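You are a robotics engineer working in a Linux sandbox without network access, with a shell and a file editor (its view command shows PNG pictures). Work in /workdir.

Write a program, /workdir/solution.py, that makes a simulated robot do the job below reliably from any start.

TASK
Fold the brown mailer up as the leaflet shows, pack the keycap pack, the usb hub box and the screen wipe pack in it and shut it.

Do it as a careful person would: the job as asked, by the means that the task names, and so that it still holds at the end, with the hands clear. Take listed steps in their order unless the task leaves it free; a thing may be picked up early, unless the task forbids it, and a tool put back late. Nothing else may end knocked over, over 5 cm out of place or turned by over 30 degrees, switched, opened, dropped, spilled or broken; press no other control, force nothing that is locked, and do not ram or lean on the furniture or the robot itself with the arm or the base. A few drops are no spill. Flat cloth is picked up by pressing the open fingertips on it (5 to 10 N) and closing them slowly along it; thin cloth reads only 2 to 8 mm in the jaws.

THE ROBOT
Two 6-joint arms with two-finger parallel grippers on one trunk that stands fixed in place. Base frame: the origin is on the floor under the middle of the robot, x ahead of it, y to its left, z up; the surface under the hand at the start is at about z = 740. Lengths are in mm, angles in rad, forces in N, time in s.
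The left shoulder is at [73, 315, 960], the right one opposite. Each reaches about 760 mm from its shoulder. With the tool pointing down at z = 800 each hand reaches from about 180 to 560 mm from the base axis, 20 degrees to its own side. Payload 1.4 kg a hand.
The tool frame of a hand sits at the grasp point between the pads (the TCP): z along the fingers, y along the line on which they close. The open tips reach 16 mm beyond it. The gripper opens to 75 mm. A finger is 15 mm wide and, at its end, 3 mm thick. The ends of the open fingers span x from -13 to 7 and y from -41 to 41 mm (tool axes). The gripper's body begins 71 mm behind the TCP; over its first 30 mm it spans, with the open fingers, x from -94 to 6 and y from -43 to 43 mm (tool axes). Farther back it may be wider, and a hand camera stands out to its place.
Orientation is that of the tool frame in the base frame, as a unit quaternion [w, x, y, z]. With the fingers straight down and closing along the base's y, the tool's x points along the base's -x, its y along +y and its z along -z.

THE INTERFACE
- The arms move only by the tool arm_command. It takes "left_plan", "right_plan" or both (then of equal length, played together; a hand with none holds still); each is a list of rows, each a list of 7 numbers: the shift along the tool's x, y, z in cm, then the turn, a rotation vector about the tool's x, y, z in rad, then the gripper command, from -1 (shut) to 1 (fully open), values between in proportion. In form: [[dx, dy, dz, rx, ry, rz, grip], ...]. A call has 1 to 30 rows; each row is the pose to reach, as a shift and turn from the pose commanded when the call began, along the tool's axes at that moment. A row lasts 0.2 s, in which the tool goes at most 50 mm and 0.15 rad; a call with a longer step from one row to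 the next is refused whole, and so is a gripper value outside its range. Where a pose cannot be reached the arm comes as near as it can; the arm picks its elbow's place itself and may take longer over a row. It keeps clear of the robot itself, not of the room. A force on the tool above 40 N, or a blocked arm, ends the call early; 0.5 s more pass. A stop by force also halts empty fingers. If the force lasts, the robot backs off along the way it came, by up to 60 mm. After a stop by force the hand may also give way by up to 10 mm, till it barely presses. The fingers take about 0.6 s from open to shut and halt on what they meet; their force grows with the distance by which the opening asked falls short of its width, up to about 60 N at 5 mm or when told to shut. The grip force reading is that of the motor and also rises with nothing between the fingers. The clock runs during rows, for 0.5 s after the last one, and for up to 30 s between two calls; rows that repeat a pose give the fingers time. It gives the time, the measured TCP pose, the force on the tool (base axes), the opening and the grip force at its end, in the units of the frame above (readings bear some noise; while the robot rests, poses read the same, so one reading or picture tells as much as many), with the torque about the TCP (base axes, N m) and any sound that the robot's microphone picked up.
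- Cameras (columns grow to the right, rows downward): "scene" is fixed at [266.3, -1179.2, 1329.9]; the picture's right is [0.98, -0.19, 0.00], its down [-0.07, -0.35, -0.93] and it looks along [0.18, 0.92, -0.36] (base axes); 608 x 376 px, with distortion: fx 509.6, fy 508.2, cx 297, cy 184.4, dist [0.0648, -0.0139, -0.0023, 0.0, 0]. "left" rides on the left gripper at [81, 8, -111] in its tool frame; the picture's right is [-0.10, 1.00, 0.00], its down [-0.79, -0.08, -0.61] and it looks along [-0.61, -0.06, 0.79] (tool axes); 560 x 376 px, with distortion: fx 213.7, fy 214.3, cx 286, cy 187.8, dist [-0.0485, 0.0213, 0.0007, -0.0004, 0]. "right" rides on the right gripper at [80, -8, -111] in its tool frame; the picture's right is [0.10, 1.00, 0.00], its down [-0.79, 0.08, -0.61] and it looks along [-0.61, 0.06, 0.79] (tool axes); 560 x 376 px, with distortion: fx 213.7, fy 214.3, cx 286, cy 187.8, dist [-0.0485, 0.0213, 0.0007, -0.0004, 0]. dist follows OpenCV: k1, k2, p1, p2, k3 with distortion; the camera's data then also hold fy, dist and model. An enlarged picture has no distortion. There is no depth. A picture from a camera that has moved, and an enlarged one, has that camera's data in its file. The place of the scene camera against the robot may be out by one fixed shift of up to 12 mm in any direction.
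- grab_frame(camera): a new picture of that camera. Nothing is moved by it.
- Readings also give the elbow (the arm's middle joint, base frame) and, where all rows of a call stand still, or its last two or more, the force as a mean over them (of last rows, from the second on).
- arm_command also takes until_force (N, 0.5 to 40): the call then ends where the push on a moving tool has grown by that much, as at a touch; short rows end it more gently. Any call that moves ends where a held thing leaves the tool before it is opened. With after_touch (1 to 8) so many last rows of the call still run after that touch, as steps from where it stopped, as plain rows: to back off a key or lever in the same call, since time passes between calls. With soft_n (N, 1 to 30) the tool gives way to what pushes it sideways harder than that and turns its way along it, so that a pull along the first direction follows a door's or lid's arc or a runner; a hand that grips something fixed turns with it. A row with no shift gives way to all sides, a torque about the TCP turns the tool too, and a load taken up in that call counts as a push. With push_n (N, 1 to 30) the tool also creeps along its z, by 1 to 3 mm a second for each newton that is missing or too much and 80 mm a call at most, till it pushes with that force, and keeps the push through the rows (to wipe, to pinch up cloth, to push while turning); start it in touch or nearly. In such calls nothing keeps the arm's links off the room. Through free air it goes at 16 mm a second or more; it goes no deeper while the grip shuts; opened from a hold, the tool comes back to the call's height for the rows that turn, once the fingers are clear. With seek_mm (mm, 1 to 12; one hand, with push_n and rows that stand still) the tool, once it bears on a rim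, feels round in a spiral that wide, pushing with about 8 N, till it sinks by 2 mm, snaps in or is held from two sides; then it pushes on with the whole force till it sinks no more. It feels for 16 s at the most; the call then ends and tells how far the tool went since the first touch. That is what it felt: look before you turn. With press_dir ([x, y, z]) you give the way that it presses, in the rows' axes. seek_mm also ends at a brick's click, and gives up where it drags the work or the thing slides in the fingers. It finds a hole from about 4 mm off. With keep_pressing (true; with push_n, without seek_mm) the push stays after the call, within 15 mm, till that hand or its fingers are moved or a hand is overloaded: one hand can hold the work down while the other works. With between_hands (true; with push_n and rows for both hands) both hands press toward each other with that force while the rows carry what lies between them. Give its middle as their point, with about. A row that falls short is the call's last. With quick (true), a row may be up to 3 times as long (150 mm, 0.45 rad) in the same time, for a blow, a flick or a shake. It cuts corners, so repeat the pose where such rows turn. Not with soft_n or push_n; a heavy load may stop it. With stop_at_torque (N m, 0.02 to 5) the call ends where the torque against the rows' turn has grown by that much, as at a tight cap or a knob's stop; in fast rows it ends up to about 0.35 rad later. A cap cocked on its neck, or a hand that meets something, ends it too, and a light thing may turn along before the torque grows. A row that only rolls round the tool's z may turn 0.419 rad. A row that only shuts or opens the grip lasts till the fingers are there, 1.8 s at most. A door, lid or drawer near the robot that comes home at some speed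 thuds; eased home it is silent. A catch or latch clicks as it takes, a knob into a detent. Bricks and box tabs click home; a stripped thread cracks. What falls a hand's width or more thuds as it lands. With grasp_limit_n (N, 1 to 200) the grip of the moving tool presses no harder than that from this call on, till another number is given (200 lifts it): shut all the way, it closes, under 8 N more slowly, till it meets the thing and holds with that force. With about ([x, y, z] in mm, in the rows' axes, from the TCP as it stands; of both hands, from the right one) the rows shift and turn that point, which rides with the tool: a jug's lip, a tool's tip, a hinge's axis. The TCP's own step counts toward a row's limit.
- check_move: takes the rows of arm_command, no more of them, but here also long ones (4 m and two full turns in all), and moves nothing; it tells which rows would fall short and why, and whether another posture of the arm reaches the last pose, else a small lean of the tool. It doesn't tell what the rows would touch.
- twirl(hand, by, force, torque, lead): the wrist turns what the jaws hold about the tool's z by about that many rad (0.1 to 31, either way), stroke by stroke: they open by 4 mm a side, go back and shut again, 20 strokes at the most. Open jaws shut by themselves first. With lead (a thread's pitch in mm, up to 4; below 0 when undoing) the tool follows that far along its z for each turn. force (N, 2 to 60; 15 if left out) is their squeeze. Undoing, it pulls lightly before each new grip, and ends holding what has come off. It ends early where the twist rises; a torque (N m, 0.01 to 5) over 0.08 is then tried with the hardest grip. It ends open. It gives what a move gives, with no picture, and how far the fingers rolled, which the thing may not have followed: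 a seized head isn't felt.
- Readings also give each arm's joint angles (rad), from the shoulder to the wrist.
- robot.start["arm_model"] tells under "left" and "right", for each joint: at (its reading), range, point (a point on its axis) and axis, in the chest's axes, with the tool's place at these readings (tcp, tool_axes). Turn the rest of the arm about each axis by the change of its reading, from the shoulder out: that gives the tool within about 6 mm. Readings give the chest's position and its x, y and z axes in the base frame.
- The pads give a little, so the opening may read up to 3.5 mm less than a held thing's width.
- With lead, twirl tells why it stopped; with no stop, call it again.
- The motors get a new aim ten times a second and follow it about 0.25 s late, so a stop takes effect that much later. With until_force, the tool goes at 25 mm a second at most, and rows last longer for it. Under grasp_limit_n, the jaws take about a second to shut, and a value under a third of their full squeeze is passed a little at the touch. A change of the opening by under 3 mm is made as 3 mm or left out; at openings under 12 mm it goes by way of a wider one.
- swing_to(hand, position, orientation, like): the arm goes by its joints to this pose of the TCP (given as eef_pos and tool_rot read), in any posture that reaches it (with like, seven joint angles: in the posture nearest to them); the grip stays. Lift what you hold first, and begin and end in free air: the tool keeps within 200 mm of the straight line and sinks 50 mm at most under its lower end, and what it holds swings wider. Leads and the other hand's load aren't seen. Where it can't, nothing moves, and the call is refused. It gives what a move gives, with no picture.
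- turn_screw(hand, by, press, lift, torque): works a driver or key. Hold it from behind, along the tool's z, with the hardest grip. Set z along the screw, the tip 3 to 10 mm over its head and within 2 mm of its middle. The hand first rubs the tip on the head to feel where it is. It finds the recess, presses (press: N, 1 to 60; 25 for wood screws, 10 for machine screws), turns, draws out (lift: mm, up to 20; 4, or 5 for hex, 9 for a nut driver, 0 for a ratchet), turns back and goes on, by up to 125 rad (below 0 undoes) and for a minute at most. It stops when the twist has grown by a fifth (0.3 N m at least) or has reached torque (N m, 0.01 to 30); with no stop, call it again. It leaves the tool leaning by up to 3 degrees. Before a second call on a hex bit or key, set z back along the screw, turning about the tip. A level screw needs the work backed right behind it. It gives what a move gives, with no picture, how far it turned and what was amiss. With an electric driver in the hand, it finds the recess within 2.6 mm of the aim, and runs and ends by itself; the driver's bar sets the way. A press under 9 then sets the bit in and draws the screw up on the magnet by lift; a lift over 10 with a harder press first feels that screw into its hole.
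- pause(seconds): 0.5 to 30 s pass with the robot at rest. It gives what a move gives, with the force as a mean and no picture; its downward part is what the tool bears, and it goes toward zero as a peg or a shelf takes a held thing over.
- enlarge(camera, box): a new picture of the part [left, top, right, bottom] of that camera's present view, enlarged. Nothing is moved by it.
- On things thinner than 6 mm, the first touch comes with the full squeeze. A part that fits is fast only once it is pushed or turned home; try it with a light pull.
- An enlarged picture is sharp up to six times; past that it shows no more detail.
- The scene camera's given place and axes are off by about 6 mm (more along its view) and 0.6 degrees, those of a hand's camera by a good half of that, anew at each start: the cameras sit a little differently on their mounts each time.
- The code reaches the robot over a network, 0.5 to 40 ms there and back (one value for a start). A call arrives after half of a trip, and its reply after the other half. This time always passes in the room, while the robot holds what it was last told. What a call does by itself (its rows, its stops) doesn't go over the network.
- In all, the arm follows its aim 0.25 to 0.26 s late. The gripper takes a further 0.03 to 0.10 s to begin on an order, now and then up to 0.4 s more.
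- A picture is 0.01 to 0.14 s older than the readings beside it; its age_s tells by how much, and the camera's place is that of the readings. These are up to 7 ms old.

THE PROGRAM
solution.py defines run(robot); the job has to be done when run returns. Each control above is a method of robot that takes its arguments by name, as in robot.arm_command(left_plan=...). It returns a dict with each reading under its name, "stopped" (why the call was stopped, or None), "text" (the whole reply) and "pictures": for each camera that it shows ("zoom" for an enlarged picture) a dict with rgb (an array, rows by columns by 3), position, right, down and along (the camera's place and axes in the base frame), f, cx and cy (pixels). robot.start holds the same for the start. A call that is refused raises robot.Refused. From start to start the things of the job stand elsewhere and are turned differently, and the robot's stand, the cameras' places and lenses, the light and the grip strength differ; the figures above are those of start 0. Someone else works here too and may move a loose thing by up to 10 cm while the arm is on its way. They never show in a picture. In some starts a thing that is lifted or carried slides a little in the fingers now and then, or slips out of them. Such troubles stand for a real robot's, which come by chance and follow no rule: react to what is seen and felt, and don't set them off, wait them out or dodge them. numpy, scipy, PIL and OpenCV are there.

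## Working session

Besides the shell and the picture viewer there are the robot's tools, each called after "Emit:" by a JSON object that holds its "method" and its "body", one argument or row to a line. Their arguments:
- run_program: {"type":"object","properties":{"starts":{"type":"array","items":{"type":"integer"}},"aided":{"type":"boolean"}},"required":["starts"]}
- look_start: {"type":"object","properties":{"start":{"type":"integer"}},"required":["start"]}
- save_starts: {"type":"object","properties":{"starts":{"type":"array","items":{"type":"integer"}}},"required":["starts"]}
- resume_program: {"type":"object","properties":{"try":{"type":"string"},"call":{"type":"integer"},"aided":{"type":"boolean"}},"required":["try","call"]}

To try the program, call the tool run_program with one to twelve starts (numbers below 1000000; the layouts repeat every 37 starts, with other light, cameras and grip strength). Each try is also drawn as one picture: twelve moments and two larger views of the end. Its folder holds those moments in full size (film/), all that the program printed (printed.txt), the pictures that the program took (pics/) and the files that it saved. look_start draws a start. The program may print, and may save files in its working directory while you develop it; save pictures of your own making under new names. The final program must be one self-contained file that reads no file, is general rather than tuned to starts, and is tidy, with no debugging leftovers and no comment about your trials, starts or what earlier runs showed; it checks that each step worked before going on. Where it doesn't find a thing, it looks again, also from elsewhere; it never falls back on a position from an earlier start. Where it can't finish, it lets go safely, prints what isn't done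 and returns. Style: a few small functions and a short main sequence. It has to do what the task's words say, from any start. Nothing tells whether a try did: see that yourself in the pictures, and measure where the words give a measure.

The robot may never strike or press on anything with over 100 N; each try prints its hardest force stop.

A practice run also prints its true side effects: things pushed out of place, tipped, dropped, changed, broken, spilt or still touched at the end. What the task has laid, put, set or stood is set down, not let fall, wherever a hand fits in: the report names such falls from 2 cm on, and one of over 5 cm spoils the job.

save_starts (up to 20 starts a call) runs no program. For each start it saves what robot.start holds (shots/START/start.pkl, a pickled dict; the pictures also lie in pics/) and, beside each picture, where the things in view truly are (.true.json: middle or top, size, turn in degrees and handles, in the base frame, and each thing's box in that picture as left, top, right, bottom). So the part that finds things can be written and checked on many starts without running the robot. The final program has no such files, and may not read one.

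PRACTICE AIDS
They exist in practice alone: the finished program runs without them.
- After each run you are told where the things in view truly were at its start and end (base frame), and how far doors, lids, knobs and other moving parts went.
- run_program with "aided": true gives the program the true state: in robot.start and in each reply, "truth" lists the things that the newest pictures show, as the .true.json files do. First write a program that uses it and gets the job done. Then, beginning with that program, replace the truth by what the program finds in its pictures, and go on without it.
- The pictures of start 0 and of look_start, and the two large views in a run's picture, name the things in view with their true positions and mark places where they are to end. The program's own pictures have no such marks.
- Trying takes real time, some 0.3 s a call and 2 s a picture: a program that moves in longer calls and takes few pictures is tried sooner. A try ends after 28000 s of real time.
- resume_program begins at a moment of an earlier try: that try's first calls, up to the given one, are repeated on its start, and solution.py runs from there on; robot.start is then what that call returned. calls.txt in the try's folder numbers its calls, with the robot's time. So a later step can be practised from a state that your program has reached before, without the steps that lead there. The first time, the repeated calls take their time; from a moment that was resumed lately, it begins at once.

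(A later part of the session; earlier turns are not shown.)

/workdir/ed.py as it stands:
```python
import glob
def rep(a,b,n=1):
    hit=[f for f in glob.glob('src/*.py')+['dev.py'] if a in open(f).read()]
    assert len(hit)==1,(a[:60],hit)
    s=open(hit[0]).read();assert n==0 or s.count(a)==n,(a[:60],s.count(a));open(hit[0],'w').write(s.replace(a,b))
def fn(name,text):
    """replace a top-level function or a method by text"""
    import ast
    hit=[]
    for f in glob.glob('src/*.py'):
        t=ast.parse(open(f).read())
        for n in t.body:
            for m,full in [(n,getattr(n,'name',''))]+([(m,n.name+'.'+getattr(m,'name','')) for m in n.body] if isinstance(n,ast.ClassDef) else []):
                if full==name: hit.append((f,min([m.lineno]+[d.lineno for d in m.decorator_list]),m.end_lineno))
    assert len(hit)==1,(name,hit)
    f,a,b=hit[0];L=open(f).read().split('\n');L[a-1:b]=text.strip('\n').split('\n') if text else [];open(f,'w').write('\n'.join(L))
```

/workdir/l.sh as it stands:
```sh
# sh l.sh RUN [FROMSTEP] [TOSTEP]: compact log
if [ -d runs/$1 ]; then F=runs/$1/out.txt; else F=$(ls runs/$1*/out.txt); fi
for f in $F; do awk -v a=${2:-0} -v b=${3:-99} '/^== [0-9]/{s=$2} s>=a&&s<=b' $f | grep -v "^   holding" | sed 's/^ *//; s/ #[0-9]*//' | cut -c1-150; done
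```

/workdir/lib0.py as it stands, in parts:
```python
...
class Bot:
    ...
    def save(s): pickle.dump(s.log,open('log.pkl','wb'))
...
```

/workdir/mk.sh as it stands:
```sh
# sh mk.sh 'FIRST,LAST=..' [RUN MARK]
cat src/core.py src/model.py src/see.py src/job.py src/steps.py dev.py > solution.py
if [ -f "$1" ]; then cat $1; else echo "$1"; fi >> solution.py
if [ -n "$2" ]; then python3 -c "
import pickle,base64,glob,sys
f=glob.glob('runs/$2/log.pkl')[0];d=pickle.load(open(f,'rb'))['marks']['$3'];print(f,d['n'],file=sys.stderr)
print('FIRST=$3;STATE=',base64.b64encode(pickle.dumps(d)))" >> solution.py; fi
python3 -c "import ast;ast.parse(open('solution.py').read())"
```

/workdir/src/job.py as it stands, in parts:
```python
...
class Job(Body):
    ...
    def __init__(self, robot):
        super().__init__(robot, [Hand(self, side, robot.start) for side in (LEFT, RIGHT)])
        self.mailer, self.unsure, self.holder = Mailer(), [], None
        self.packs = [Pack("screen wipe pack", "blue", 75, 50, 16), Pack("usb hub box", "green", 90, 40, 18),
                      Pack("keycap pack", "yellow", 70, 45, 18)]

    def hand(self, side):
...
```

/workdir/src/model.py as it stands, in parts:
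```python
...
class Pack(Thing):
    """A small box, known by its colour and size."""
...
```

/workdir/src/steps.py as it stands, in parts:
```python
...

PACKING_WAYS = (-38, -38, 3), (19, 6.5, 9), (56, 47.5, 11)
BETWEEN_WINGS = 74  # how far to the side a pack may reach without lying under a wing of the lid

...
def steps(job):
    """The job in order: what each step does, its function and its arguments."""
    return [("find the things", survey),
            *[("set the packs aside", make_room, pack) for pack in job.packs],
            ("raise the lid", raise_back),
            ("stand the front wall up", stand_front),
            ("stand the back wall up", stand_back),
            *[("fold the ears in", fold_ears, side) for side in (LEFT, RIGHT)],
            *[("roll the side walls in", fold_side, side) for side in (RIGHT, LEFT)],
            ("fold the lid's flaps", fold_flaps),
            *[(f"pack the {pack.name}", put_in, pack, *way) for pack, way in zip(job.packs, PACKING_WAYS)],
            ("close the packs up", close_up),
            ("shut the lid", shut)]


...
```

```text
truly, at the start (base frame, mm): brown mailer middle [407.0, 160.0, 741.0], turned -91.0 degrees; keycap pack middle [463.0, 480.0, 749.0], turned 34.0 degrees; brown mailer inside top [411.0, 160.0, 743.0], turned -91.0 degrees; usb hub box middle [563.0, 423.0, 749.0], turned -76.0 degrees; screen wipe pack middle [529.0, -239.0, 748.0], turned -3.0 degrees; brown mailer right front ear middle [318.0, 47.0, 741.0], turned to -0.0 degrees (shut 90.0, open 0.0); brown mailer right wall top middle [404.0, 0.0, 741.0], turned to 0.0 degrees (shut 90.0, open 0.0); brown mailer right inner wall middle [403.0, -34.0, 741.0], turned to 0.0 degrees (shut 90.0, open 0.0); brown mailer right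 outer wall middle [404.0, 35.0, 741.0], turned to -0.0 degrees (shut 90.0, open 0.0); brown mailer front wall middle [319.0, 162.0, 741.0], turned to 0.0 degrees (shut 90.0, open 0.0); brown mailer right back ear middle [491.0, 43.0, 741.0], turned to 0.0 degrees (shut 90.0, open 0.0); brown mailer back wall middle [495.0, 158.0, 741.0], turned to -0.0 degrees (shut 90.0, open 0.0); brown mailer left front ear middle [322.0, 277.0, 741.0], turned to -0.0 degrees (shut 90.0, open 0.0); brown mailer right lid wing middle [580.0, 51.0, 741.0], turned to 0.0 degrees (shut 90.0, open 0.0); brown mailer left outer wall middle [409.0, 285.0, 741.0], turned to -0.0 degrees (shut 90.0, open 0.0); brown mailer left inner wall middle [411.0, 354.0, 741.0], turned to 0.0 degrees (shut 90.0, open 0.0)
truly, at the end (base frame, mm): brown mailer middle [394.0, -1.0, 741.0], turned -90.0 degrees; brown mailer left wall top middle [393.0, 89.0, 805.0], turned to 90.4 degrees (shut 90.0, open 0.0); brown mailer right wall top middle [394.0, -91.0, 805.0], turned to 90.1 degrees (shut 90.0, open 0.0); brown mailer left outer wall middle [393.0, 93.0, 773.0], turned to 89.6 degrees (shut 90.0, open 0.0); brown mailer right outer wall middle [394.0, -94.0, 773.0], turned to 89.6 degrees (shut 90.0, open 0.0); brown mailer left inner wall middle [393.0, 85.0, 773.0], turned to 89.0 degrees (shut 90.0, open 0.0); brown mailer right inner wall middle [394.0, -87.0, 774.0], turned to 89.3 degrees (shut 90.0, open 0.0); brown mailer right lid wing middle [395.0, -83.0, 779.0], turned to 90.9 degrees (shut 90.0, open 0.0); brown mailer lid middle [394.0, -1.0, 802.0], turned to 91.5 degrees (shut 90.0, open 0.0); brown mailer front wall middle [337.0, -1.0, 773.0], turned to 89.5 degrees (shut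 90.0, open 0.0); brown mailer back wall middle [450.0, -1.0, 773.0], turned to 90.9 degrees (shut 90.0, open 0.0); leaflet middle [733.0, -249.0, 873.0], turned -84.0 degrees
truly, parts that move: brown mailer right front ear turns from 90 (shut) to 0 (open) degrees: -0 at the start, -14.1 to 143.3 on the way, 89.5 at the end; brown mailer right wall top turns from 90 (shut) to 0 (open) degrees: 0 at the start, -0.3 to 90.9 on the way, 90.1 at the end; brown mailer right inner wall turns from 90 (shut) to 0 (open) degrees: 0 at the start, 0 to 105.8 on the way, 89.3 at the end; brown mailer right outer wall turns from 90 (shut) to 0 (open) degrees: -0 at the start, -0.1 to 90.4 on the way, 89.6 at the end; brown mailer front wall turns from 90 (shut) to 0 (open) degrees: 0 at the start, 0 to 141.7 on the way, 89.5 at the end; brown mailer right back ear turns from 90 (shut) to 0 (open) degrees: 0 at the start, -28.1 to 148.4 on the way, 89.5 at the end; brown mailer back wall turns from 90 (shut) to 0 (open) degrees: -0 at the start, -0 to 91 on the way, 90.9 at the end; brown mailer left front ear turns from 90 (shut) to 0 (open) degrees: -0 at the start, -14.1 to 143 on the way, 89.5 at the end
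The mailer is folded, packed and shut.

start 7407: the program ran to its end; ended at 1115 s after 609 calls; force stops 0; side effects: none; picture: runs/115_start7407/film.png
truly, at the start (base frame, mm): brown mailer middle [435.0, 86.0, 741.0], turned -71.0 degrees; keycap pack middle [426.0, 543.0, 749.0], turned 11.0 degrees; brown mailer inside top [439.0, 87.0, 743.0], turned -71.0 degrees; usb hub box middle [528.0, 454.0, 749.0], turned 16.0 degrees; screen wipe pack middle [348.0, -188.0, 748.0], turned 2.0 degrees; brown mailer front wall middle [353.0, 57.0, 741.0], turned to 0.0 degrees (shut 90.0, open 0.0); brown mailer right front ear middle [391.0, -51.0, 741.0], turned to -0.0 degrees (shut 90.0, open 0.0); brown mailer left inner wall middle [372.0, 270.0, 741.0], turned to 0.0 degrees (shut 90.0, open 0.0); brown mailer left wall top middle [383.0, 237.0, 741.0], turned to 0.0 degrees (shut 90.0, open 0.0); brown mailer left front ear middle [316.0, 166.0, 741.0], turned to -0.0 degrees (shut 90.0, open 0.0); brown mailer left outer wall middle [395.0, 204.0, 741.0], turned to -0.0 degrees (shut 90.0, open 0.0); brown mailer right outer wall middle [476.0, -32.0, 741.0], turned to -0.0 degrees (shut 90.0, open 0.0); brown mailer right wall top middle [488.0, -65.0, 741.0], turned to 0.0 degrees (shut 90.0, open 0.0); brown mailer left back ear middle [480.0, 223.0, 741.0], turned to 0.0 degrees (shut 90.0, open 0.0); brown mailer right inner wall middle [499.0, -97.0, 741.0], turned to 0.0 degrees (shut 90.0, open 0.0); brown mailer back wall middle [519.0, 115.0, 741.0], turned to -0.0 degrees (shut 90.0, open 0.0)
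truly, at the end (base frame, mm): brown mailer middle [390.0, 1.0, 741.0], turned -89.0 degrees; brown mailer right wall top middle [392.0, -89.0, 805.0], turned to 89.8 degrees (shut 90.0, open 0.0); brown mailer left wall top middle [389.0, 92.0, 805.0], turned to 89.8 degrees (shut 90.0, open 0.0); brown mailer right outer wall middle [392.0, -92.0, 773.0], turned to 89.6 degrees (shut 90.0, open 0.0); brown mailer left outer wall middle [389.0, 95.0, 773.0], turned to 89.6 degrees (shut 90.0, open 0.0); brown mailer right inner wall middle [392.0, -85.0, 774.0], turned to 89.5 degrees (shut 90.0, open 0.0); brown mailer left inner wall middle [389.0, 88.0, 774.0], turned to 89.5 degrees (shut 90.0, open 0.0); brown mailer right lid wing middle [393.0, -80.0, 779.0], turned to 91.2 degrees (shut 90.0, open 0.0); brown mailer lid middle [391.0, 1.0, 802.0], turned to 91.5 degrees (shut 90.0, open 0.0); brown mailer front wall middle [334.0, 0.0, 773.0], turned to 89.5 degrees (shut 90.0, open 0.0); brown mailer back wall middle [446.0, 2.0, 773.0], turned to 90.9 degrees (shut 90.0, open 0.0)
truly, parts that move: brown mailer front wall turns from 90 (shut) to 0 (open) degrees: 0 at the start, 0 to 142.8 on the way, 89.5 at the end; brown mailer right front ear turns from 90 (shut) to 0 (open) degrees: -0 at the start, -17.8 to 149.3 on the way, 89.5 at the end; brown mailer left inner wall turns from 90 (shut) to 0 (open) degrees: 0 at the start, 0 to 106.3 on the way, 89.5 at the end; brown mailer left wall top turns from 90 (shut) to 0 (open) degrees: 0 at the start, 0 to 90.6 on the way, 89.8 at the end; brown mailer left front ear turns from 90 (shut) to 0 (open) degrees: -0 at the start, -17.8 to 144.9 on the way, 89.5 at the end; brown mailer left outer wall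 turns from 90 (shut) to 0 (open) degrees: -0 at the start, -0 to 90.4 on the way, 89.6 at the end; brown mailer right outer wall turns from 90 (shut) to 0 (open) degrees: -0 at the start, -0.1 to 90.4 on the way, 89.6 at the end; brown mailer right wall top turns from 90 (shut) to 0 (open) degrees: 0 at the start, -0.3 to 90.8 on the way, 89.8 at the end
The mailer is folded, packed and shut.

start 7408: the program ran to its end; ended at 1046 s after 573 calls; force stops 0; side effects: none; picture: runs/115_start7408/film.png
truly, at the start (base frame, mm): brown mailer middle [329.0, 48.0, 741.0], turned -79.0 degrees; keycap pack middle [270.0, 400.0, 749.0], turned -84.0 degrees; brown mailer inside top [333.0, 49.0, 743.0], turned -79.0 degrees; usb hub box middle [512.0, 308.0, 749.0], turned 122.0 degrees; screen wipe pack middle [261.0, -370.0, 748.0], turned -110.0 degrees; brown mailer right outer wall middle [352.0, -75.0, 741.0], turned to -0.0 degrees (shut 90.0, open 0.0); brown mailer right wall top middle [358.0, -109.0, 741.0], turned to 0.0 degrees (shut 90.0, open 0.0); brown mailer right inner wall middle [365.0, -143.0, 741.0], turned to 0.0 degrees (shut 90.0, open 0.0); brown mailer right front ear middle [265.0, -81.0, 741.0], turned to -0.0 degrees (shut 90.0, open 0.0); brown mailer left back ear middle [393.0, 177.0, 741.0], turned to 0.0 degrees (shut 90.0, open 0.0); brown mailer left inner wall middle [293.0, 239.0, 741.0], turned to 0.0 degrees (shut 90.0, open 0.0); brown mailer left wall top middle [300.0, 205.0, 741.0], turned to 0.0 degrees (shut 90.0, open 0.0); brown mailer left outer wall middle [306.0, 171.0, 741.0], turned to -0.0 degrees (shut 90.0, open 0.0); brown mailer right back ear middle [435.0, -49.0, 741.0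], turned to 0.0 degrees (shut 90.0, open 0.0); brown mailer left lid wing middle [481.0, 183.0, 741.0], turned to 0.0 degrees (shut 90.0, open 0.0); brown mailer front wall middle [243.0, 32.0, 741.0], turned to 0.0 degrees (shut 90.0, open 0.0)
truly, at the end (base frame, mm): brown mailer middle [403.0, 4.0, 741.0], turned -89.0 degrees; brown mailer left wall top middle [402.0, 94.0, 805.0], turned to 89.7 degrees (shut 90.0, open 0.0); brown mailer right wall top middle [404.0, -86.0, 805.0], turned to 89.5 degrees (shut 90.0, open 0.0); brown mailer left outer wall middle [402.0, 97.0, 773.0], turned to 89.6 degrees (shut 90.0, open 0.0); brown mailer right outer wall middle [404.0, -90.0, 773.0], turned to 89.6 degrees (shut 90.0, open 0.0); brown mailer left inner wall middle [402.0, 90.0, 774.0], turned to 89.6 degrees (shut 90.0, open 0.0); brown mailer right inner wall middle [404.0, -83.0, 774.0], turned to 89.9 degrees (shut 90.0, open 0.0); brown mailer right lid wing middle [405.0, -78.0, 779.0], turned to 90.6 degrees (shut 90.0, open 0.0); leaflet middle [686.0, -328.0, 873.0], turned -91.0 degrees; brown mailer lid middle [404.0, 4.0, 802.0], turned to 91.5 degrees (shut 90.0, open 0.0); brown mailer front wall middle [346.0, 3.0, 773.0], turned to 89.4 degrees (shut 90.0, open 0.0); brown mailer back wall middle [459.0, 4.0, 773.0], turned to 90.9 degrees (shut 90.0, open 0.0)
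truly, parts that move: brown mailer right outer wall turns from 90 (shut) to 0 (open) degrees: -0 at the start, -0.2 to 90.4 on the way, 89.6 at the end; brown mailer right wall top turns from 90 (shut) to 0 (open) degrees: 0 at the start, -0.3 to 90.6 on the way, 89.5 at the end; brown mailer right inner wall turns from 90 (shut) to 0 (open) degrees: 0 at the start, 0 to 108.4 on the way, 89.9 at the end; brown mailer right front ear turns from 90 (shut) to 0 (open) degrees: -0 at the start, -11.9 to 142.1 on the way, 89.5 at the end; brown mailer left back ear turns from 90 (shut) to 0 (open) degrees: 0 at the start, -13.6 to 145.2 on the way, 89.5 at the end; brown mailer left inner wall turns from 90 (shut) to 0 (open) degrees: 0 at the start, 0 to 106 on the way, 89.6 at the end; brown mailer left wall top turns from 90 (shut) to 0 (open) degrees: 0 at the start, 0 to 90.7 on the way, 89.7 at the end; brown mailer left outer wall turns from 90 (shut) to 0 (open) degrees: -0 at the start, -0 to 90.4 on the way, 89.6 at the end
The mailer is folded, packed and shut.

start 7409: the program ran to its end; ended at 1136 s after 631 calls; force stops 0; side effects: none; picture: runs/115_start7409/film.png
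truly, at the start (base frame, mm): brown mailer middle [347.0, -132.0, 741.0], turned -69.0 degrees; keycap pack middle [342.0, 213.0, 749.0], turned -80.0 degrees; brown mailer inside top [351.0, -130.0, 743.0], turned -69.0 degrees; usb hub box middle [554.0, 131.0, 749.0], turned 38.0 degrees; screen wipe pack middle [299.0, -442.0, 748.0], turned 63.0 degrees; brown mailer left inner wall middle [278.0, 50.0, 741.0], turned to 0.0 degrees (shut 90.0, open 0.0); brown mailer left wall top middle [290.0, 18.0, 741.0], turned to 0.0 degrees (shut 90.0, open 0.0); brown mailer right outer wall middle [392.0, -249.0, 741.0], turned to -0.0 degrees (shut 90.0, open 0.0); brown mailer right front ear middle [307.0, -270.0, 741.0], turned to -0.0 degrees (shut 90.0, open 0.0); brown mailer left outer wall middle [303.0, -15.0, 741.0], turned to -0.0 degrees (shut 90.0, open 0.0); brown mailer front wall middle [265.0, -163.0, 741.0], turned to 0.0 degrees (shut 90.0, open 0.0); brown mailer right wall top middle [404.0, -281.0, 741.0], turned to 0.0 degrees (shut 90.0, open 0.0); brown mailer left front ear middle [225.0, -55.0, 741.0], turned to -0.0 degrees (shut 90.0, open 0.0); brown mailer left back ear middle [387.0, 7.0, 741.0], turned to 0.0 degrees (shut 90.0, open 0.0); brown mailer right inner wall middle [416.0, -313.0, 741.0], turned to 0.0 degrees (shut 90.0, open 0.0); brown mailer right back ear middle [469.0, -208.0, 741.0], turned to 0.0 degrees (shut 90.0, open 0.0)
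truly, at the end (base frame, mm): brown mailer middle [388.0, 7.0, 741.0], turned -89.0 degrees; brown mailer left wall top middle [387.0, 97.0, 805.0], turned to 89.8 degrees (shut 90.0, open 0.0); brown mailer right wall top middle [390.0, -83.0, 805.0], turned to 90.2 degrees (shut 90.0, open 0.0); brown mailer left outer wall middle [387.0, 101.0, 773.0], turned to 89.6 degrees (shut 90.0, open 0.0); brown mailer right outer wall middle [390.0, -86.0, 773.0], turned to 89.6 degrees (shut 90.0, open 0.0); brown mailer left inner wall middle [387.0, 94.0, 774.0], turned to 89.6 degrees (shut 90.0, open 0.0); brown mailer right inner wall middle [390.0, -79.0, 774.0], turned to 89.2 degrees (shut 90.0, open 0.0); brown mailer right lid wing middle [391.0, -74.0, 779.0], turned to 91.0 degrees (shut 90.0, open 0.0); brown mailer lid middle [389.0, 7.0, 802.0], turned to 91.5 degrees (shut 90.0, open 0.0); brown mailer front wall middle [331.0, 6.0, 773.0], turned to 89.4 degrees (shut 90.0, open 0.0); brown mailer back wall middle [444.0, 8.0, 773.0], turned to 90.9 degrees (shut 90.0, open 0.0); leaflet middle [760.0, -307.0, 873.0], turned -96.0 degrees
truly, parts that move: brown mailer left inner wall turns from 90 (shut) to 0 (open) degrees: 0 at the start, 0 to 109.7 on the way, 89.6 at the end; brown mailer left wall top turns from 90 (shut) to 0 (open) degrees: 0 at the start, 0 to 90.7 on the way, 89.8 at the end; brown mailer right outer wall turns from 90 (shut) to 0 (open) degrees: -0 at the start, -0.3 to 90.4 on the way, 89.6 at the end; brown mailer right front ear turns from 90 (shut) to 0 (open) degrees: -0 at the start, -16.6 to 144.9 on the way, 89.5 at the end; brown mailer left outer wall turns from 90 (shut) to 0 (open) degrees: -0 at the start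, -0 to 90.4 on the way, 89.6 at the end; brown mailer front wall turns from 90 (shut) to 0 (open) degrees: 0 at the start, 0 to 142.4 on the way, 89.4 at the end; brown mailer right wall top turns from 90 (shut) to 0 (open) degrees: 0 at the start, -0.4 to 90.9 on the way, 90.2 at the end; brown mailer left front ear turns from 90 (shut) to 0 (open) degrees: -0 at the start, -16.6 to 146.5 on the way, 89.5 at the end
The mailer is folded, packed and shut.

start 7410: the program ran to its end; ended at 1156 s after 642 calls; force stops 0; side effects: none; picture: runs/115_start7410/film.png
truly, at the start (base frame, mm): brown mailer middle [384.0, -7.0, 741.0], turned -64.0 degrees; keycap pack middle [316.0, 349.0, 749.0], turned -91.0 degrees; brown mailer inside top [387.0, -5.0, 743.0], turned -64.0 degrees; usb hub box middle [592.0, 289.0, 749.0], turned -4.0 degrees; screen wipe pack middle [345.0, -249.0, 748.0], turned -147.0 degrees; brown mailer front wall middle [304.0, -45.0, 741.0], turned to 0.0 degrees (shut 90.0, open 0.0); brown mailer left inner wall middle [300.0, 168.0, 741.0], turned to 0.0 degrees (shut 90.0, open 0.0); brown mailer left wall top middle [314.0, 138.0, 741.0], turned to 0.0 degrees (shut 90.0, open 0.0); brown mailer right front ear middle [355.0, -148.0, 741.0], turned to -0.0 degrees (shut 90.0, open 0.0); brown mailer left front ear middle [256.0, 60.0, 741.0], turned to -0.0 degrees (shut 90.0, open 0.0); brown mailer left outer wall middle [329.0, 106.0, 741.0], turned to -0.0 degrees (shut 90.0, open 0.0); brown mailer left back ear middle [412.0, 135.0, 741.0], turned to 0.0 degrees (shut 90.0, open 0.0); brown mailer right outer wall middle [438.0, -119.0, 741.0], turned to -0.0 degrees (shut 90.0, open 0.0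); brown mailer left lid wing middle [496.0, 164.0, 741.0], turned to 0.0 degrees (shut 90.0, open 0.0); brown mailer right wall top middle [453.0, -151.0, 741.0], turned to 0.0 degrees (shut 90.0, open 0.0); brown mailer back wall middle [463.0, 32.0, 741.0], turned to -0.0 degrees (shut 90.0, open 0.0)
truly, at the end (base frame, mm): brown mailer middle [396.0, 4.0, 741.0], turned -90.0 degrees; brown mailer left wall top middle [396.0, 94.0, 805.0], turned to 90.0 degrees (shut 90.0, open 0.0); brown mailer right wall top middle [396.0, -87.0, 805.0], turned to 89.5 degrees (shut 90.0, open 0.0); brown mailer left outer wall middle [396.0, 97.0, 773.0], turned to 89.6 degrees (shut 90.0, open 0.0); brown mailer right outer wall middle [396.0, -90.0, 773.0], turned to 89.6 degrees (shut 90.0, open 0.0); brown mailer right inner wall middle [396.0, -83.0, 774.0], turned to 89.9 degrees (shut 90.0, open 0.0); brown mailer right lid wing middle [397.0, -78.0, 779.0], turned to 90.9 degrees (shut 90.0, open 0.0); brown mailer lid middle [397.0, 4.0, 802.0], turned to 91.5 degrees (shut 90.0, open 0.0); brown mailer front wall middle [339.0, 3.0, 773.0], turned to 89.5 degrees (shut 90.0, open 0.0); brown mailer back wall middle [452.0, 4.0, 773.0], turned to 90.9 degrees (shut 90.0, open 0.0); leaflet middle [770.0, -299.0, 873.0], turned -110.0 degrees
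truly, parts that move: brown mailer front wall turns from 90 (shut) to 0 (open) degrees: 0 at the start, 0 to 140.7 on the way, 89.5 at the end; brown mailer left inner wall turns from 90 (shut) to 0 (open) degrees: 0 at the start, 0 to 106.4 on the way, 89.3 at the end; brown mailer left wall top turns from 90 (shut) to 0 (open) degrees: 0 at the start, 0 to 90.7 on the way, 90 at the end; brown mailer right front ear turns from 90 (shut) to 0 (open) degrees: -0 at the start, -11.9 to 143.8 on the way, 89.5 at the end; brown mailer left front ear turns from 90 (shut) to 0 (open) degrees: -0 at the start, -11.9 to 145.3 on the way, 89.5 at the end; brown mailer left outer wall turns from 90 (shut) to 0 (open) degrees: -0 at the start, -0 to 90.4 on the way, 89.6 at the end; brown mailer left back ear turns from 90 (shut) to 0 (open) degrees: 0 at the start, -13.9 to 144 on the way, 89.5 at the end; brown mailer right outer wall turns from 90 (shut) to 0 (open) degrees: -0 at the start, -0 to 90.4 on the way, 89.6 at the end
The mailer is folded, packed and shut.

start 7411: the program ran to its end; ended at 1109 s after 620 calls; force stops 0; side effects: none; picture: runs/115_start7411/film.png
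truly, at the start (base frame, mm): brown mailer middle [367.0, 120.0, 741.0], turned -116.0 degrees; keycap pack middle [573.0, 384.0, 749.0], turned 118.0 degrees; brown mailer inside top [370.0, 119.0, 743.0], turned -116.0 degrees; usb hub box middle [390.0, 382.0, 749.0], turned 26.0 degrees; screen wipe pack middle [540.0, -187.0, 748.0], turned 28.0 degrees; brown mailer left front ear middle [340.0, 262.0, 741.0], turned to -0.0 degrees (shut 90.0, open 0.0); brown mailer right wall top middle [296.0, -23.0, 741.0], turned to 0.0 degrees (shut 90.0, open 0.0); brown mailer right inner wall middle [281.0, -54.0, 741.0], turned to 0.0 degrees (shut 90.0, open 0.0); brown mailer right outer wall middle [312.0, 8.0, 741.0], turned to -0.0 degrees (shut 90.0, open 0.0); brown mailer right front ear middle [238.0, 55.0, 741.0], turned to -0.0 degrees (shut 90.0, open 0.0); brown mailer front wall middle [288.0, 159.0, 741.0], turned to 0.0 degrees (shut 90.0, open 0.0); brown mailer left outer wall middle [422.0, 233.0, 741.0], turned to -0.0 degrees (shut 90.0, open 0.0); brown mailer left wall top middle [437.0, 264.0, 741.0], turned to 0.0 degrees (shut 90.0, open 0.0); brown mailer right back ear middle [394.0, -21.0, 741.0], turned to 0.0 degrees (shut 90.0, open 0.0); brown mailer left inner wall middle [452.0, 295.0, 741.0], turned to 0.0 degrees (shut 90.0, open 0.0); brown mailer left back ear middle [495.0, 185.0, 741.0], turned to 0.0 degrees (shut 90.0, open 0.0)
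truly, at the end (base frame, mm): brown mailer middle [401.0, -1.0, 741.0], turned -90.0 degrees; brown mailer left wall top middle [401.0, 89.0, 804.0], turned to 90.5 degrees (shut 90.0, open 0.0); brown mailer right wall top middle [401.0, -92.0, 805.0], turned to 89.3 degrees (shut 90.0, open 0.0); brown mailer left outer wall middle [401.0, 92.0, 773.0], turned to 89.6 degrees (shut 90.0, open 0.0); brown mailer right outer wall middle [401.0, -95.0, 773.0], turned to 89.6 degrees (shut 90.0, open 0.0); brown mailer left inner wall middle [401.0, 85.0, 773.0], turned to 88.9 degrees (shut 90.0, open 0.0); brown mailer right inner wall middle [401.0, -88.0, 774.0], turned to 90.0 degrees (shut 90.0, open 0.0); brown mailer right lid wing middle [402.0, -83.0, 779.0], turned to 90.4 degrees (shut 90.0, open 0.0); brown mailer lid middle [402.0, -1.0, 802.0], turned to 91.5 degrees (shut 90.0, open 0.0); brown mailer front wall middle [344.0, -1.0, 773.0], turned to 89.5 degrees (shut 90.0, open 0.0); brown mailer back wall middle [457.0, -2.0, 773.0], turned to 90.9 degrees (shut 90.0, open 0.0); leaflet middle [807.0, -294.0, 873.0], turned -80.0 degrees
truly, parts that move: brown mailer left front ear turns from 90 (shut) to 0 (open) degrees: -0 at the start, -12.6 to 143.1 on the way, 89.5 at the end; brown mailer right wall top turns from 90 (shut) to 0 (open) degrees: 0 at the start, -0.3 to 90.1 on the way, 89.3 at the end; brown mailer right inner wall turns from 90 (shut) to 0 (open) degrees: 0 at the start, 0 to 106.5 on the way, 90 at the end; brown mailer right outer wall turns from 90 (shut) to 0 (open) degrees: -0 at the start, -0.3 to 90.4 on the way, 89.6 at the end; brown mailer right front ear turns from 90 (shut) to 0 (open) degrees: -0 at the start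, -12.6 to 144.1 on the way, 89.5 at the end; brown mailer front wall turns from 90 (shut) to 0 (open) degrees: 0 at the start, 0 to 141 on the way, 89.5 at the end; brown mailer left outer wall turns from 90 (shut) to 0 (open) degrees: -0 at the start, -0 to 90.4 on the way, 89.6 at the end; brown mailer left wall top turns from 90 (shut) to 0 (open) degrees: 0 at the start, 0 to 91.2 on the way, 90.5 at the end
The mailer is folded, packed and shut.
```

```bash
cd /workdir; for d in runs/115_*; do echo "$d swing=$(grep -c swing_to $d/calls.txt) pics=$(ls $d/pics | grep -c png)"; done; ls runs/115_start7400 runs/115_start7400/film; ls runs/115_start7400/pics | tail -24; head -5 runs/115_start7400/calls.txt | cut -c1-250; cat mont.py
```

```text
runs/115_start7400 swing=0 pics=93
runs/115_start7401 swing=0 pics=94
runs/115_start7402 swing=0 pics=91
runs/115_start7403 swing=0 pics=87
runs/115_start7404 swing=0 pics=94
runs/115_start7405 swing=0 pics=85
runs/115_start7406 swing=0 pics=96
runs/115_start7407 swing=0 pics=89
runs/115_start7408 swing=0 pics=85
runs/115_start7409 swing=0 pics=91
runs/115_start7410 swing=0 pics=94
runs/115_start7411 swing=0 pics=89
runs/115_start7400:
calls.txt
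film
film.png
pics
printed.txt
solution.py

runs/115_start7400/film:
00_0s.png
01_36s.png
02_83s.png
03_122s.png
04_175s.png
05_252s.png
06_393s.png
07_553s.png
08_691s.png
09_819s.png
10_1012s.png
11_1157s.png
627_right.json
627_right.png
632_left.json
632_left.png
635_left.json
635_left.png
661_left.json
661_left.png
663_right.json
663_right.png
665_left.json
665_left.png
667_right.json
667_right.png
669_left.json
669_left.png
671_right.json
671_right.png
678_left.json
678_left.png
701_left.json
701_left.png
703_right.json
703_right.png
1 3.2 s arm_command
2 4.7 s pause
3 4.7 s grab_frame
4 6.3 s pause
5 6.3 s grab_frame
import sys,glob,numpy as np
from PIL import Image,ImageDraw
def mont(files,out,cols=3,gain=1.5,scale=1):
    ims=[]
    for f in files:
        im=Image.open(f).convert('RGB');a=np.array(im).astype(float)
        a=255*np.clip(a*gain/255,0,1)**0.8
        c=Image.new('RGB',(608,378));c.paste(Image.fromarray(a.astype('uint8')));ImageDraw.Draw(c).text((3,3),f.split('/')[-1],fill=(255,255,0))
        ims.append(np.array(c))
    while len(ims)%cols: ims.append(ims[0]*0)
    im=Image.fromarray(np.vstack([np.hstack(ims[i:i+cols]) for i in range(0,len(ims),cols)]))
    if scale!=1: im=im.resize((int(im.width*scale),int(im.height*scale)),Image.LANCZOS)
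    im.save(out)
if __name__=='__main__':
    run=sorted(glob.glob('runs/*'))[-1] if sys.argv[1]=='-' else glob.glob('runs/%03d_*'%int(sys.argv[1]))[0]
    fs=[f for f in sorted(glob.glob(run+'/pics/*.png')) if '/000_' not in f]
    sel=eval('fs'+sys.argv[2]) if len(sys.argv)>2 else fs
    print(run,len(fs),len(sel))
    mont(sel,'v/m.png',cols=int(sys.argv[3]) if len(sys.argv)>3 else 3,scale=float(sys.argv[4]) if len(sys.argv)>4 else 1)
```

View /workdir/runs/115_start7400/film.png

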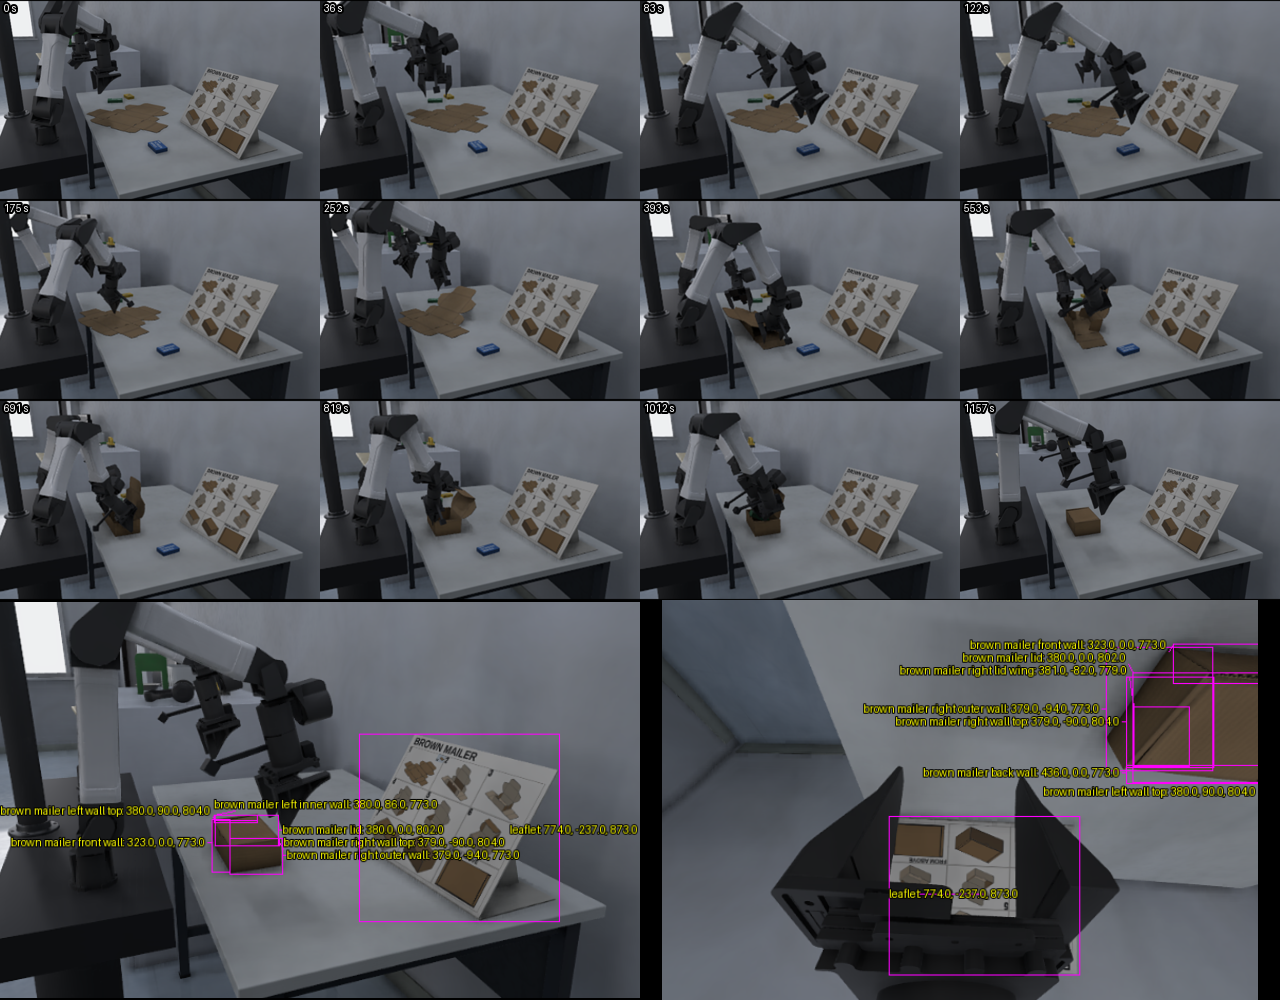

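```bash
cd /workdir && cat > endv.py <<'EOF'
import sys,glob,numpy as np
from PIL import Image,ImageDraw
tiles=[]
for d in sorted(glob.glob(f'runs/{sys.argv[1]}_*')):
    fs=sorted(glob.glob(d+'/pics/*.png'),key=lambda f:int(f.split('/')[-1].split('_')[0]))
    row=[]
    for f in (fs[-5],fs[-4],fs[-2]):
        a=np.array(Image.open(f).convert('RGB')).astype(float)[0:250,130:430]
        a=255*np.clip(a*1.7/255,0,1)**.8
        im=Image.fromarray(a.astype('uint8')).resize((216,180),Image.LANCZOS);ImageDraw.Draw(im).text((3,3),d[-4:],fill=(255,0,0));row.append(np.array(im))
    tiles.append(np.hstack(row))
while len(tiles)%2: tiles.append(tiles[0]*0)
Image.fromarray(np.vstack([np.hstack(tiles[i:i+2]) for i in range(0,len(tiles),2)])).save('v/end.png')
EOF
python3 endv.py 115
```

```text
(no output)
```

View /workdir/v/end.png

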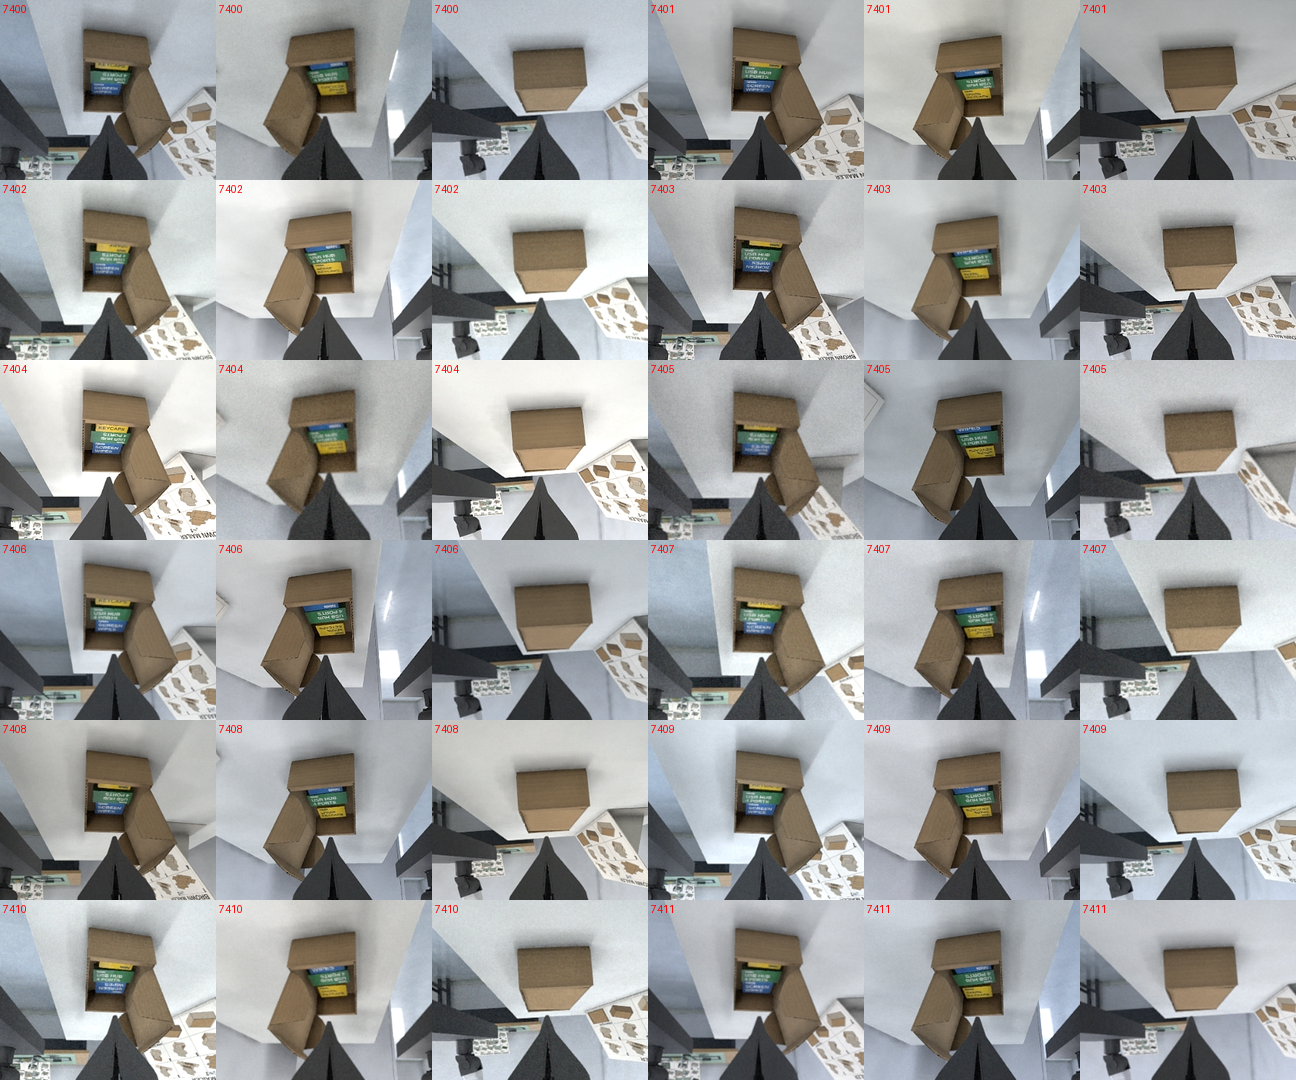

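```bash
cd /workdir && cp solution.py old/final2.py; cat pk.py; python3 pk.py 111; sh l.sh 111_start3716 12 15
```

```text
import glob,re,sys
for f in sorted(glob.glob('runs/%s*/out.txt'%sys.argv[1])):
    s=0;o={};tip={};pk={}
    for l in open(f):
        m=re.match(r'== (\d+) ',l)
        if m: s=int(m[1])
        for m in re.finditer(r'([LR])\[(-?\d+) (-?\d+) (-?\d+)\]e',l): tip[m[1]]=list(map(int,m.groups()[1:]))
        for m in re.finditer(r'(scr|usb|key)\[(-?\d+) (-?\d+) (-?\d+)\](-?\d+)/(\d+)',l): pk[m[1]]=list(map(int,m.groups()[1:]))
        if s in(12,13,14) and l.strip().startswith('release'):
            n=['scr','usb','key'][s-12];t=tip['RLL'[s-12]];p=pk[n];o[n]=f"{n} du={p[0]-t[0]} u={p[0]} v={p[1]} z={p[2]} {p[3]}/{p[4]}"
    if o: print(f[5:-8],' | '.join(o.values()))
111_start3700 scr du=5 u=9 v=-37 z=11 1/0 | usb du=0 u=4 v=6 z=12 1/0 | key du=-6 u=-1 v=53 z=12 1/0
111_start3703 scr du=2 u=6 v=-37 z=11 0/0 | usb du=2 u=2 v=10 z=12 2/0 | key du=-2 u=3 v=54 z=12 3/0
111_start3704 scr du=6 u=8 v=-38 z=11 0/0 | usb du=2 u=4 v=8 z=12 0/0 | key du=-4 u=2 v=56 z=12 -1/0
111_start3707 scr du=-8 u=-4 v=-36 z=11 1/0 | usb du=-2 u=2 v=6 z=12 1/0 | key du=3 u=7 v=51 z=12 0/0
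111_start3710 scr du=0 u=3 v=-38 z=11 1/0 | usb du=-5 u=-2 v=6 z=12 2/0 | key du=-2 u=3 v=50 z=12 0/0
111_start3712 scr du=-2 u=2 v=-37 z=11 1/0 | usb du=-3 u=0 v=7 z=12 0/0 | key du=-6 u=-2 v=48 z=12 2/0
111_start3714 scr du=4 u=7 v=-37 z=11 1/0 | usb du=-2 u=1 v=6 z=12 1/0 | key du=-4 u=-1 v=50 z=12 2/0
111_start3716 scr du=3 u=6 v=-40 z=11 2/0 | usb du=2 u=4 v=6 z=12 1/0 | key du=4 u=9 v=51 z=12 -1/0
== 12 pack the screen wipe pack call 434 t=829
look 0 [388 1 0] a=0.97 err[-0.3 1.5 -0.1] B=90(91) Lid=-12(-13) T=64(63) lw=84(93)
rest L[-35 151 198]e[-4 1 -2]w0 R[-14 -302 176]e[-5 -1 -4]w0 M[0 -1 0]
locate screen True [267 -367 82] err[ 1.1  2.1 -0.3]
locate screen True [267 -366 82] err[1.1 2.8 0.2]
take R[-127 -368 10]e[-4 -1 0]w74
take R[-124 -367 10]e[-1 0 0]w50 scr[-125 -370 8]83/0
wait R[-124 -367 10]e[-1 0 0]w49
put_in L[-10 93 66]e[0 2 -4]w0 R[-119 -367 53]e[4 0 3]w49 scr[-120 -370 50]83/1
put_in R[-26 -32 75]e[-6 -1 0]w49 F=90 scr[-25 -33 72]-0/11
put_in R[3 -37 27]e[-1 1 1]w49 scr[3 -38 25]-2/18
put_in R[4 -37 16]e[0 1 0]w49 scr[6 -39 16]1/10
release R[3 -39 12]e[-1 -1 -4]w56 scr[6 -40 11]2/0
put_in R[-55 -23 113]e[1 -1 -3]w56 scr[5 -41 11]3/0
look 0 [389 0 0] a=0.98 err[ 0.5 1.5 -0.2] B=90(91) Lid=-12(-13) lw=84(93)
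== 13 pack the usb hub box call 473 t=887
look 0 [389 0 0] a=0.98 err[ 0.5 1.5 -0.2] T=64(63) lw=84(93)
rest L[-10 298 177]e[-2 -2 -3]w0 R[-37 -151 194]e[-6 -2 -6]w0 M[-1 -2 0]
locate usb hu True [243 348 85] err[-0.1  0.7 -0.3]
locate usb hu True [243 348 84] err[ 0.   0.5 -0.6]
take L[-145 348 10]e[-1 0 0]w73
take L[-143 348 10]e[1 0 0]w48
wait L[-143 348 10]e[1 0 0]w39
put_in L[-140 348 52]e[4 0 2]w39 R[-11 -92 65]e[-1 -1 -5]w0 usb[-141 347 51]84/1
put_in L[-24 19 77]e[-4 4 -5]w39 usb[-23 17 77]1/6
put_in L[3 20 31]e[-1 1 -1]w39 usb[1 17 30]2/19
put_in L[5 8 21]e[1 2 -1]w39 scr[4 -41 11]3/0 usb[5 6 21]1/11
release L[2 9 18]e[-2 3 -4]w46 scr[5 -45 11]4/0 usb[4 6 12]1/0
put_in L[-58 4 119]e[-2 1 -5]w46
look 0 [389 1 0] a=0.98 err[ 0.2 1.9 -0.1] B=90(91) Lid=-13(-13) T=64(63) lw=84(93)
== 14 pack the keycap pack call 513 t=945
look 0 [389 1 0] a=0.98 err[ 0.2 1.9 -0.1] lw=84(93)
locate keycap True [418 431 72] err[-1.5 -1.3 -0.7]
locate keycap True [418 430 72] err[-1.9 -2.7 -1. ]
take L[32 429 11]e[1 0 1]w73 R[-33 -152 196]e[-3 -2 -4]w0 M[0 -2 0] B=90
take L[32 429 9]e[0 0 -1]w46
wait L[32 429 9]e[0 0 -1]w44
put_in L[30 428 48]e[-2 -1 -2]w44 R[-11 -92 65]e[-1 0 -5]w0 key[30 431 48]72/1
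put_in L[-21 45 79]e[-1 -1 -3]w44 B=91 key[-18 43 79]0/15
put_in L[4 57 34]e[0 1 0]w44 key[7 54 34]0/16
put_in L[5 48 26]e[1 1 2]w44 usb[5 2 12]1/0 key[9 47 26]0/14
release L[5 49 27]e[1 1 3]w51 scr[5 -46 11]1/0 usb[5 -1 12]1/0 key[9 51 12]-1/0
put_in L[-57 24 121]e[-1 -3 -3]w51 B=90 scr[5 -47 11]2/0 usb[4 -2 12]2/0
look 0 [389 1 0] a=0.98 err[ 0. 2.1 -0. ] B=90(91) Lid=-13(-13) T=65(63) lw=84(93)
== 15 close the packs up call 551 t=1002
look 0 [389 1 0] a=0.98 err[ 0. 2.1 -0. ] lw=84(93)
look l [389 1 1] a=0.96 err[0.5 2.6 0.1] B=90(90) Lid=-13(-13) T=65(63) lw=84(93)
draw_in L[-44 34 114]e[-1 2 -2]w0 R[-12 -92 65]e[-2 0 -5]w0 M[0 -3 0] B=91
draw_in L[4 48 32]e[0 1 0]w0
draw_in L[4 46 23]e[0 -1 -1]w0
draw_in L[3 45 24]e[-1 3 0]w0
draw_in
draw_in L[3 45 24]e[-1 2 0]w0
draw_in L[4 44 23]e[0 2 -1]w0
draw_in L[4 44 23]e[0 1 -1]w0
draw_in L[4 43 24]e[0 0 0]w0 key[9 49 12]-1/0
draw_in L[-56 25 126]e[0 1 0]w0 B=90
look 0 [389 0 0] a=0.97 err[ 0. 0.8 -0.3] B=91(91) Lid=-13(-13) T=64(63) lw=84(93)
```

```bash
cd /workdir && cat > e.py <<'EOF'
from ed import *
rep('''        self.packs = [Pack("screen wipe pack", "blue", 75, 50, 16), Pack("usb hub box", "green", 90, 40, 18),
                      Pack("keycap pack", "yellow", 70, 45, 18)]
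''','''        self.packs = [Pack("keycap pack", "yellow", 70, 45, 18), Pack("usb hub box", "green", 90, 40, 18),
                      Pack("screen wipe pack", "blue", 75, 50, 16)]
''')
rep('''PACKING_WAYS = (-38, -38, 3), (19, 6.5, 9), (56, 47.5, 11)
''','''PACKING_WAYS = (40.5, 40.5, 3), (-14, -1.5, 9), (-53.5, -45, 10)  # for each pack, as put_in takes them
''')
rep('''make_room, pack) for pack in job.packs],''','''make_room, pack) for pack in reversed(job.packs)],''')
EOF
python3 e.py && sed -i "s/n=\['scr','usb','key'\]\[s-12\];t=tip\['RLL'/n=['key','usb','scr'][s-12];t=tip['LLR'/" pk.py && sh mk.sh 'LAST=16'
```

```text
(no output)
```

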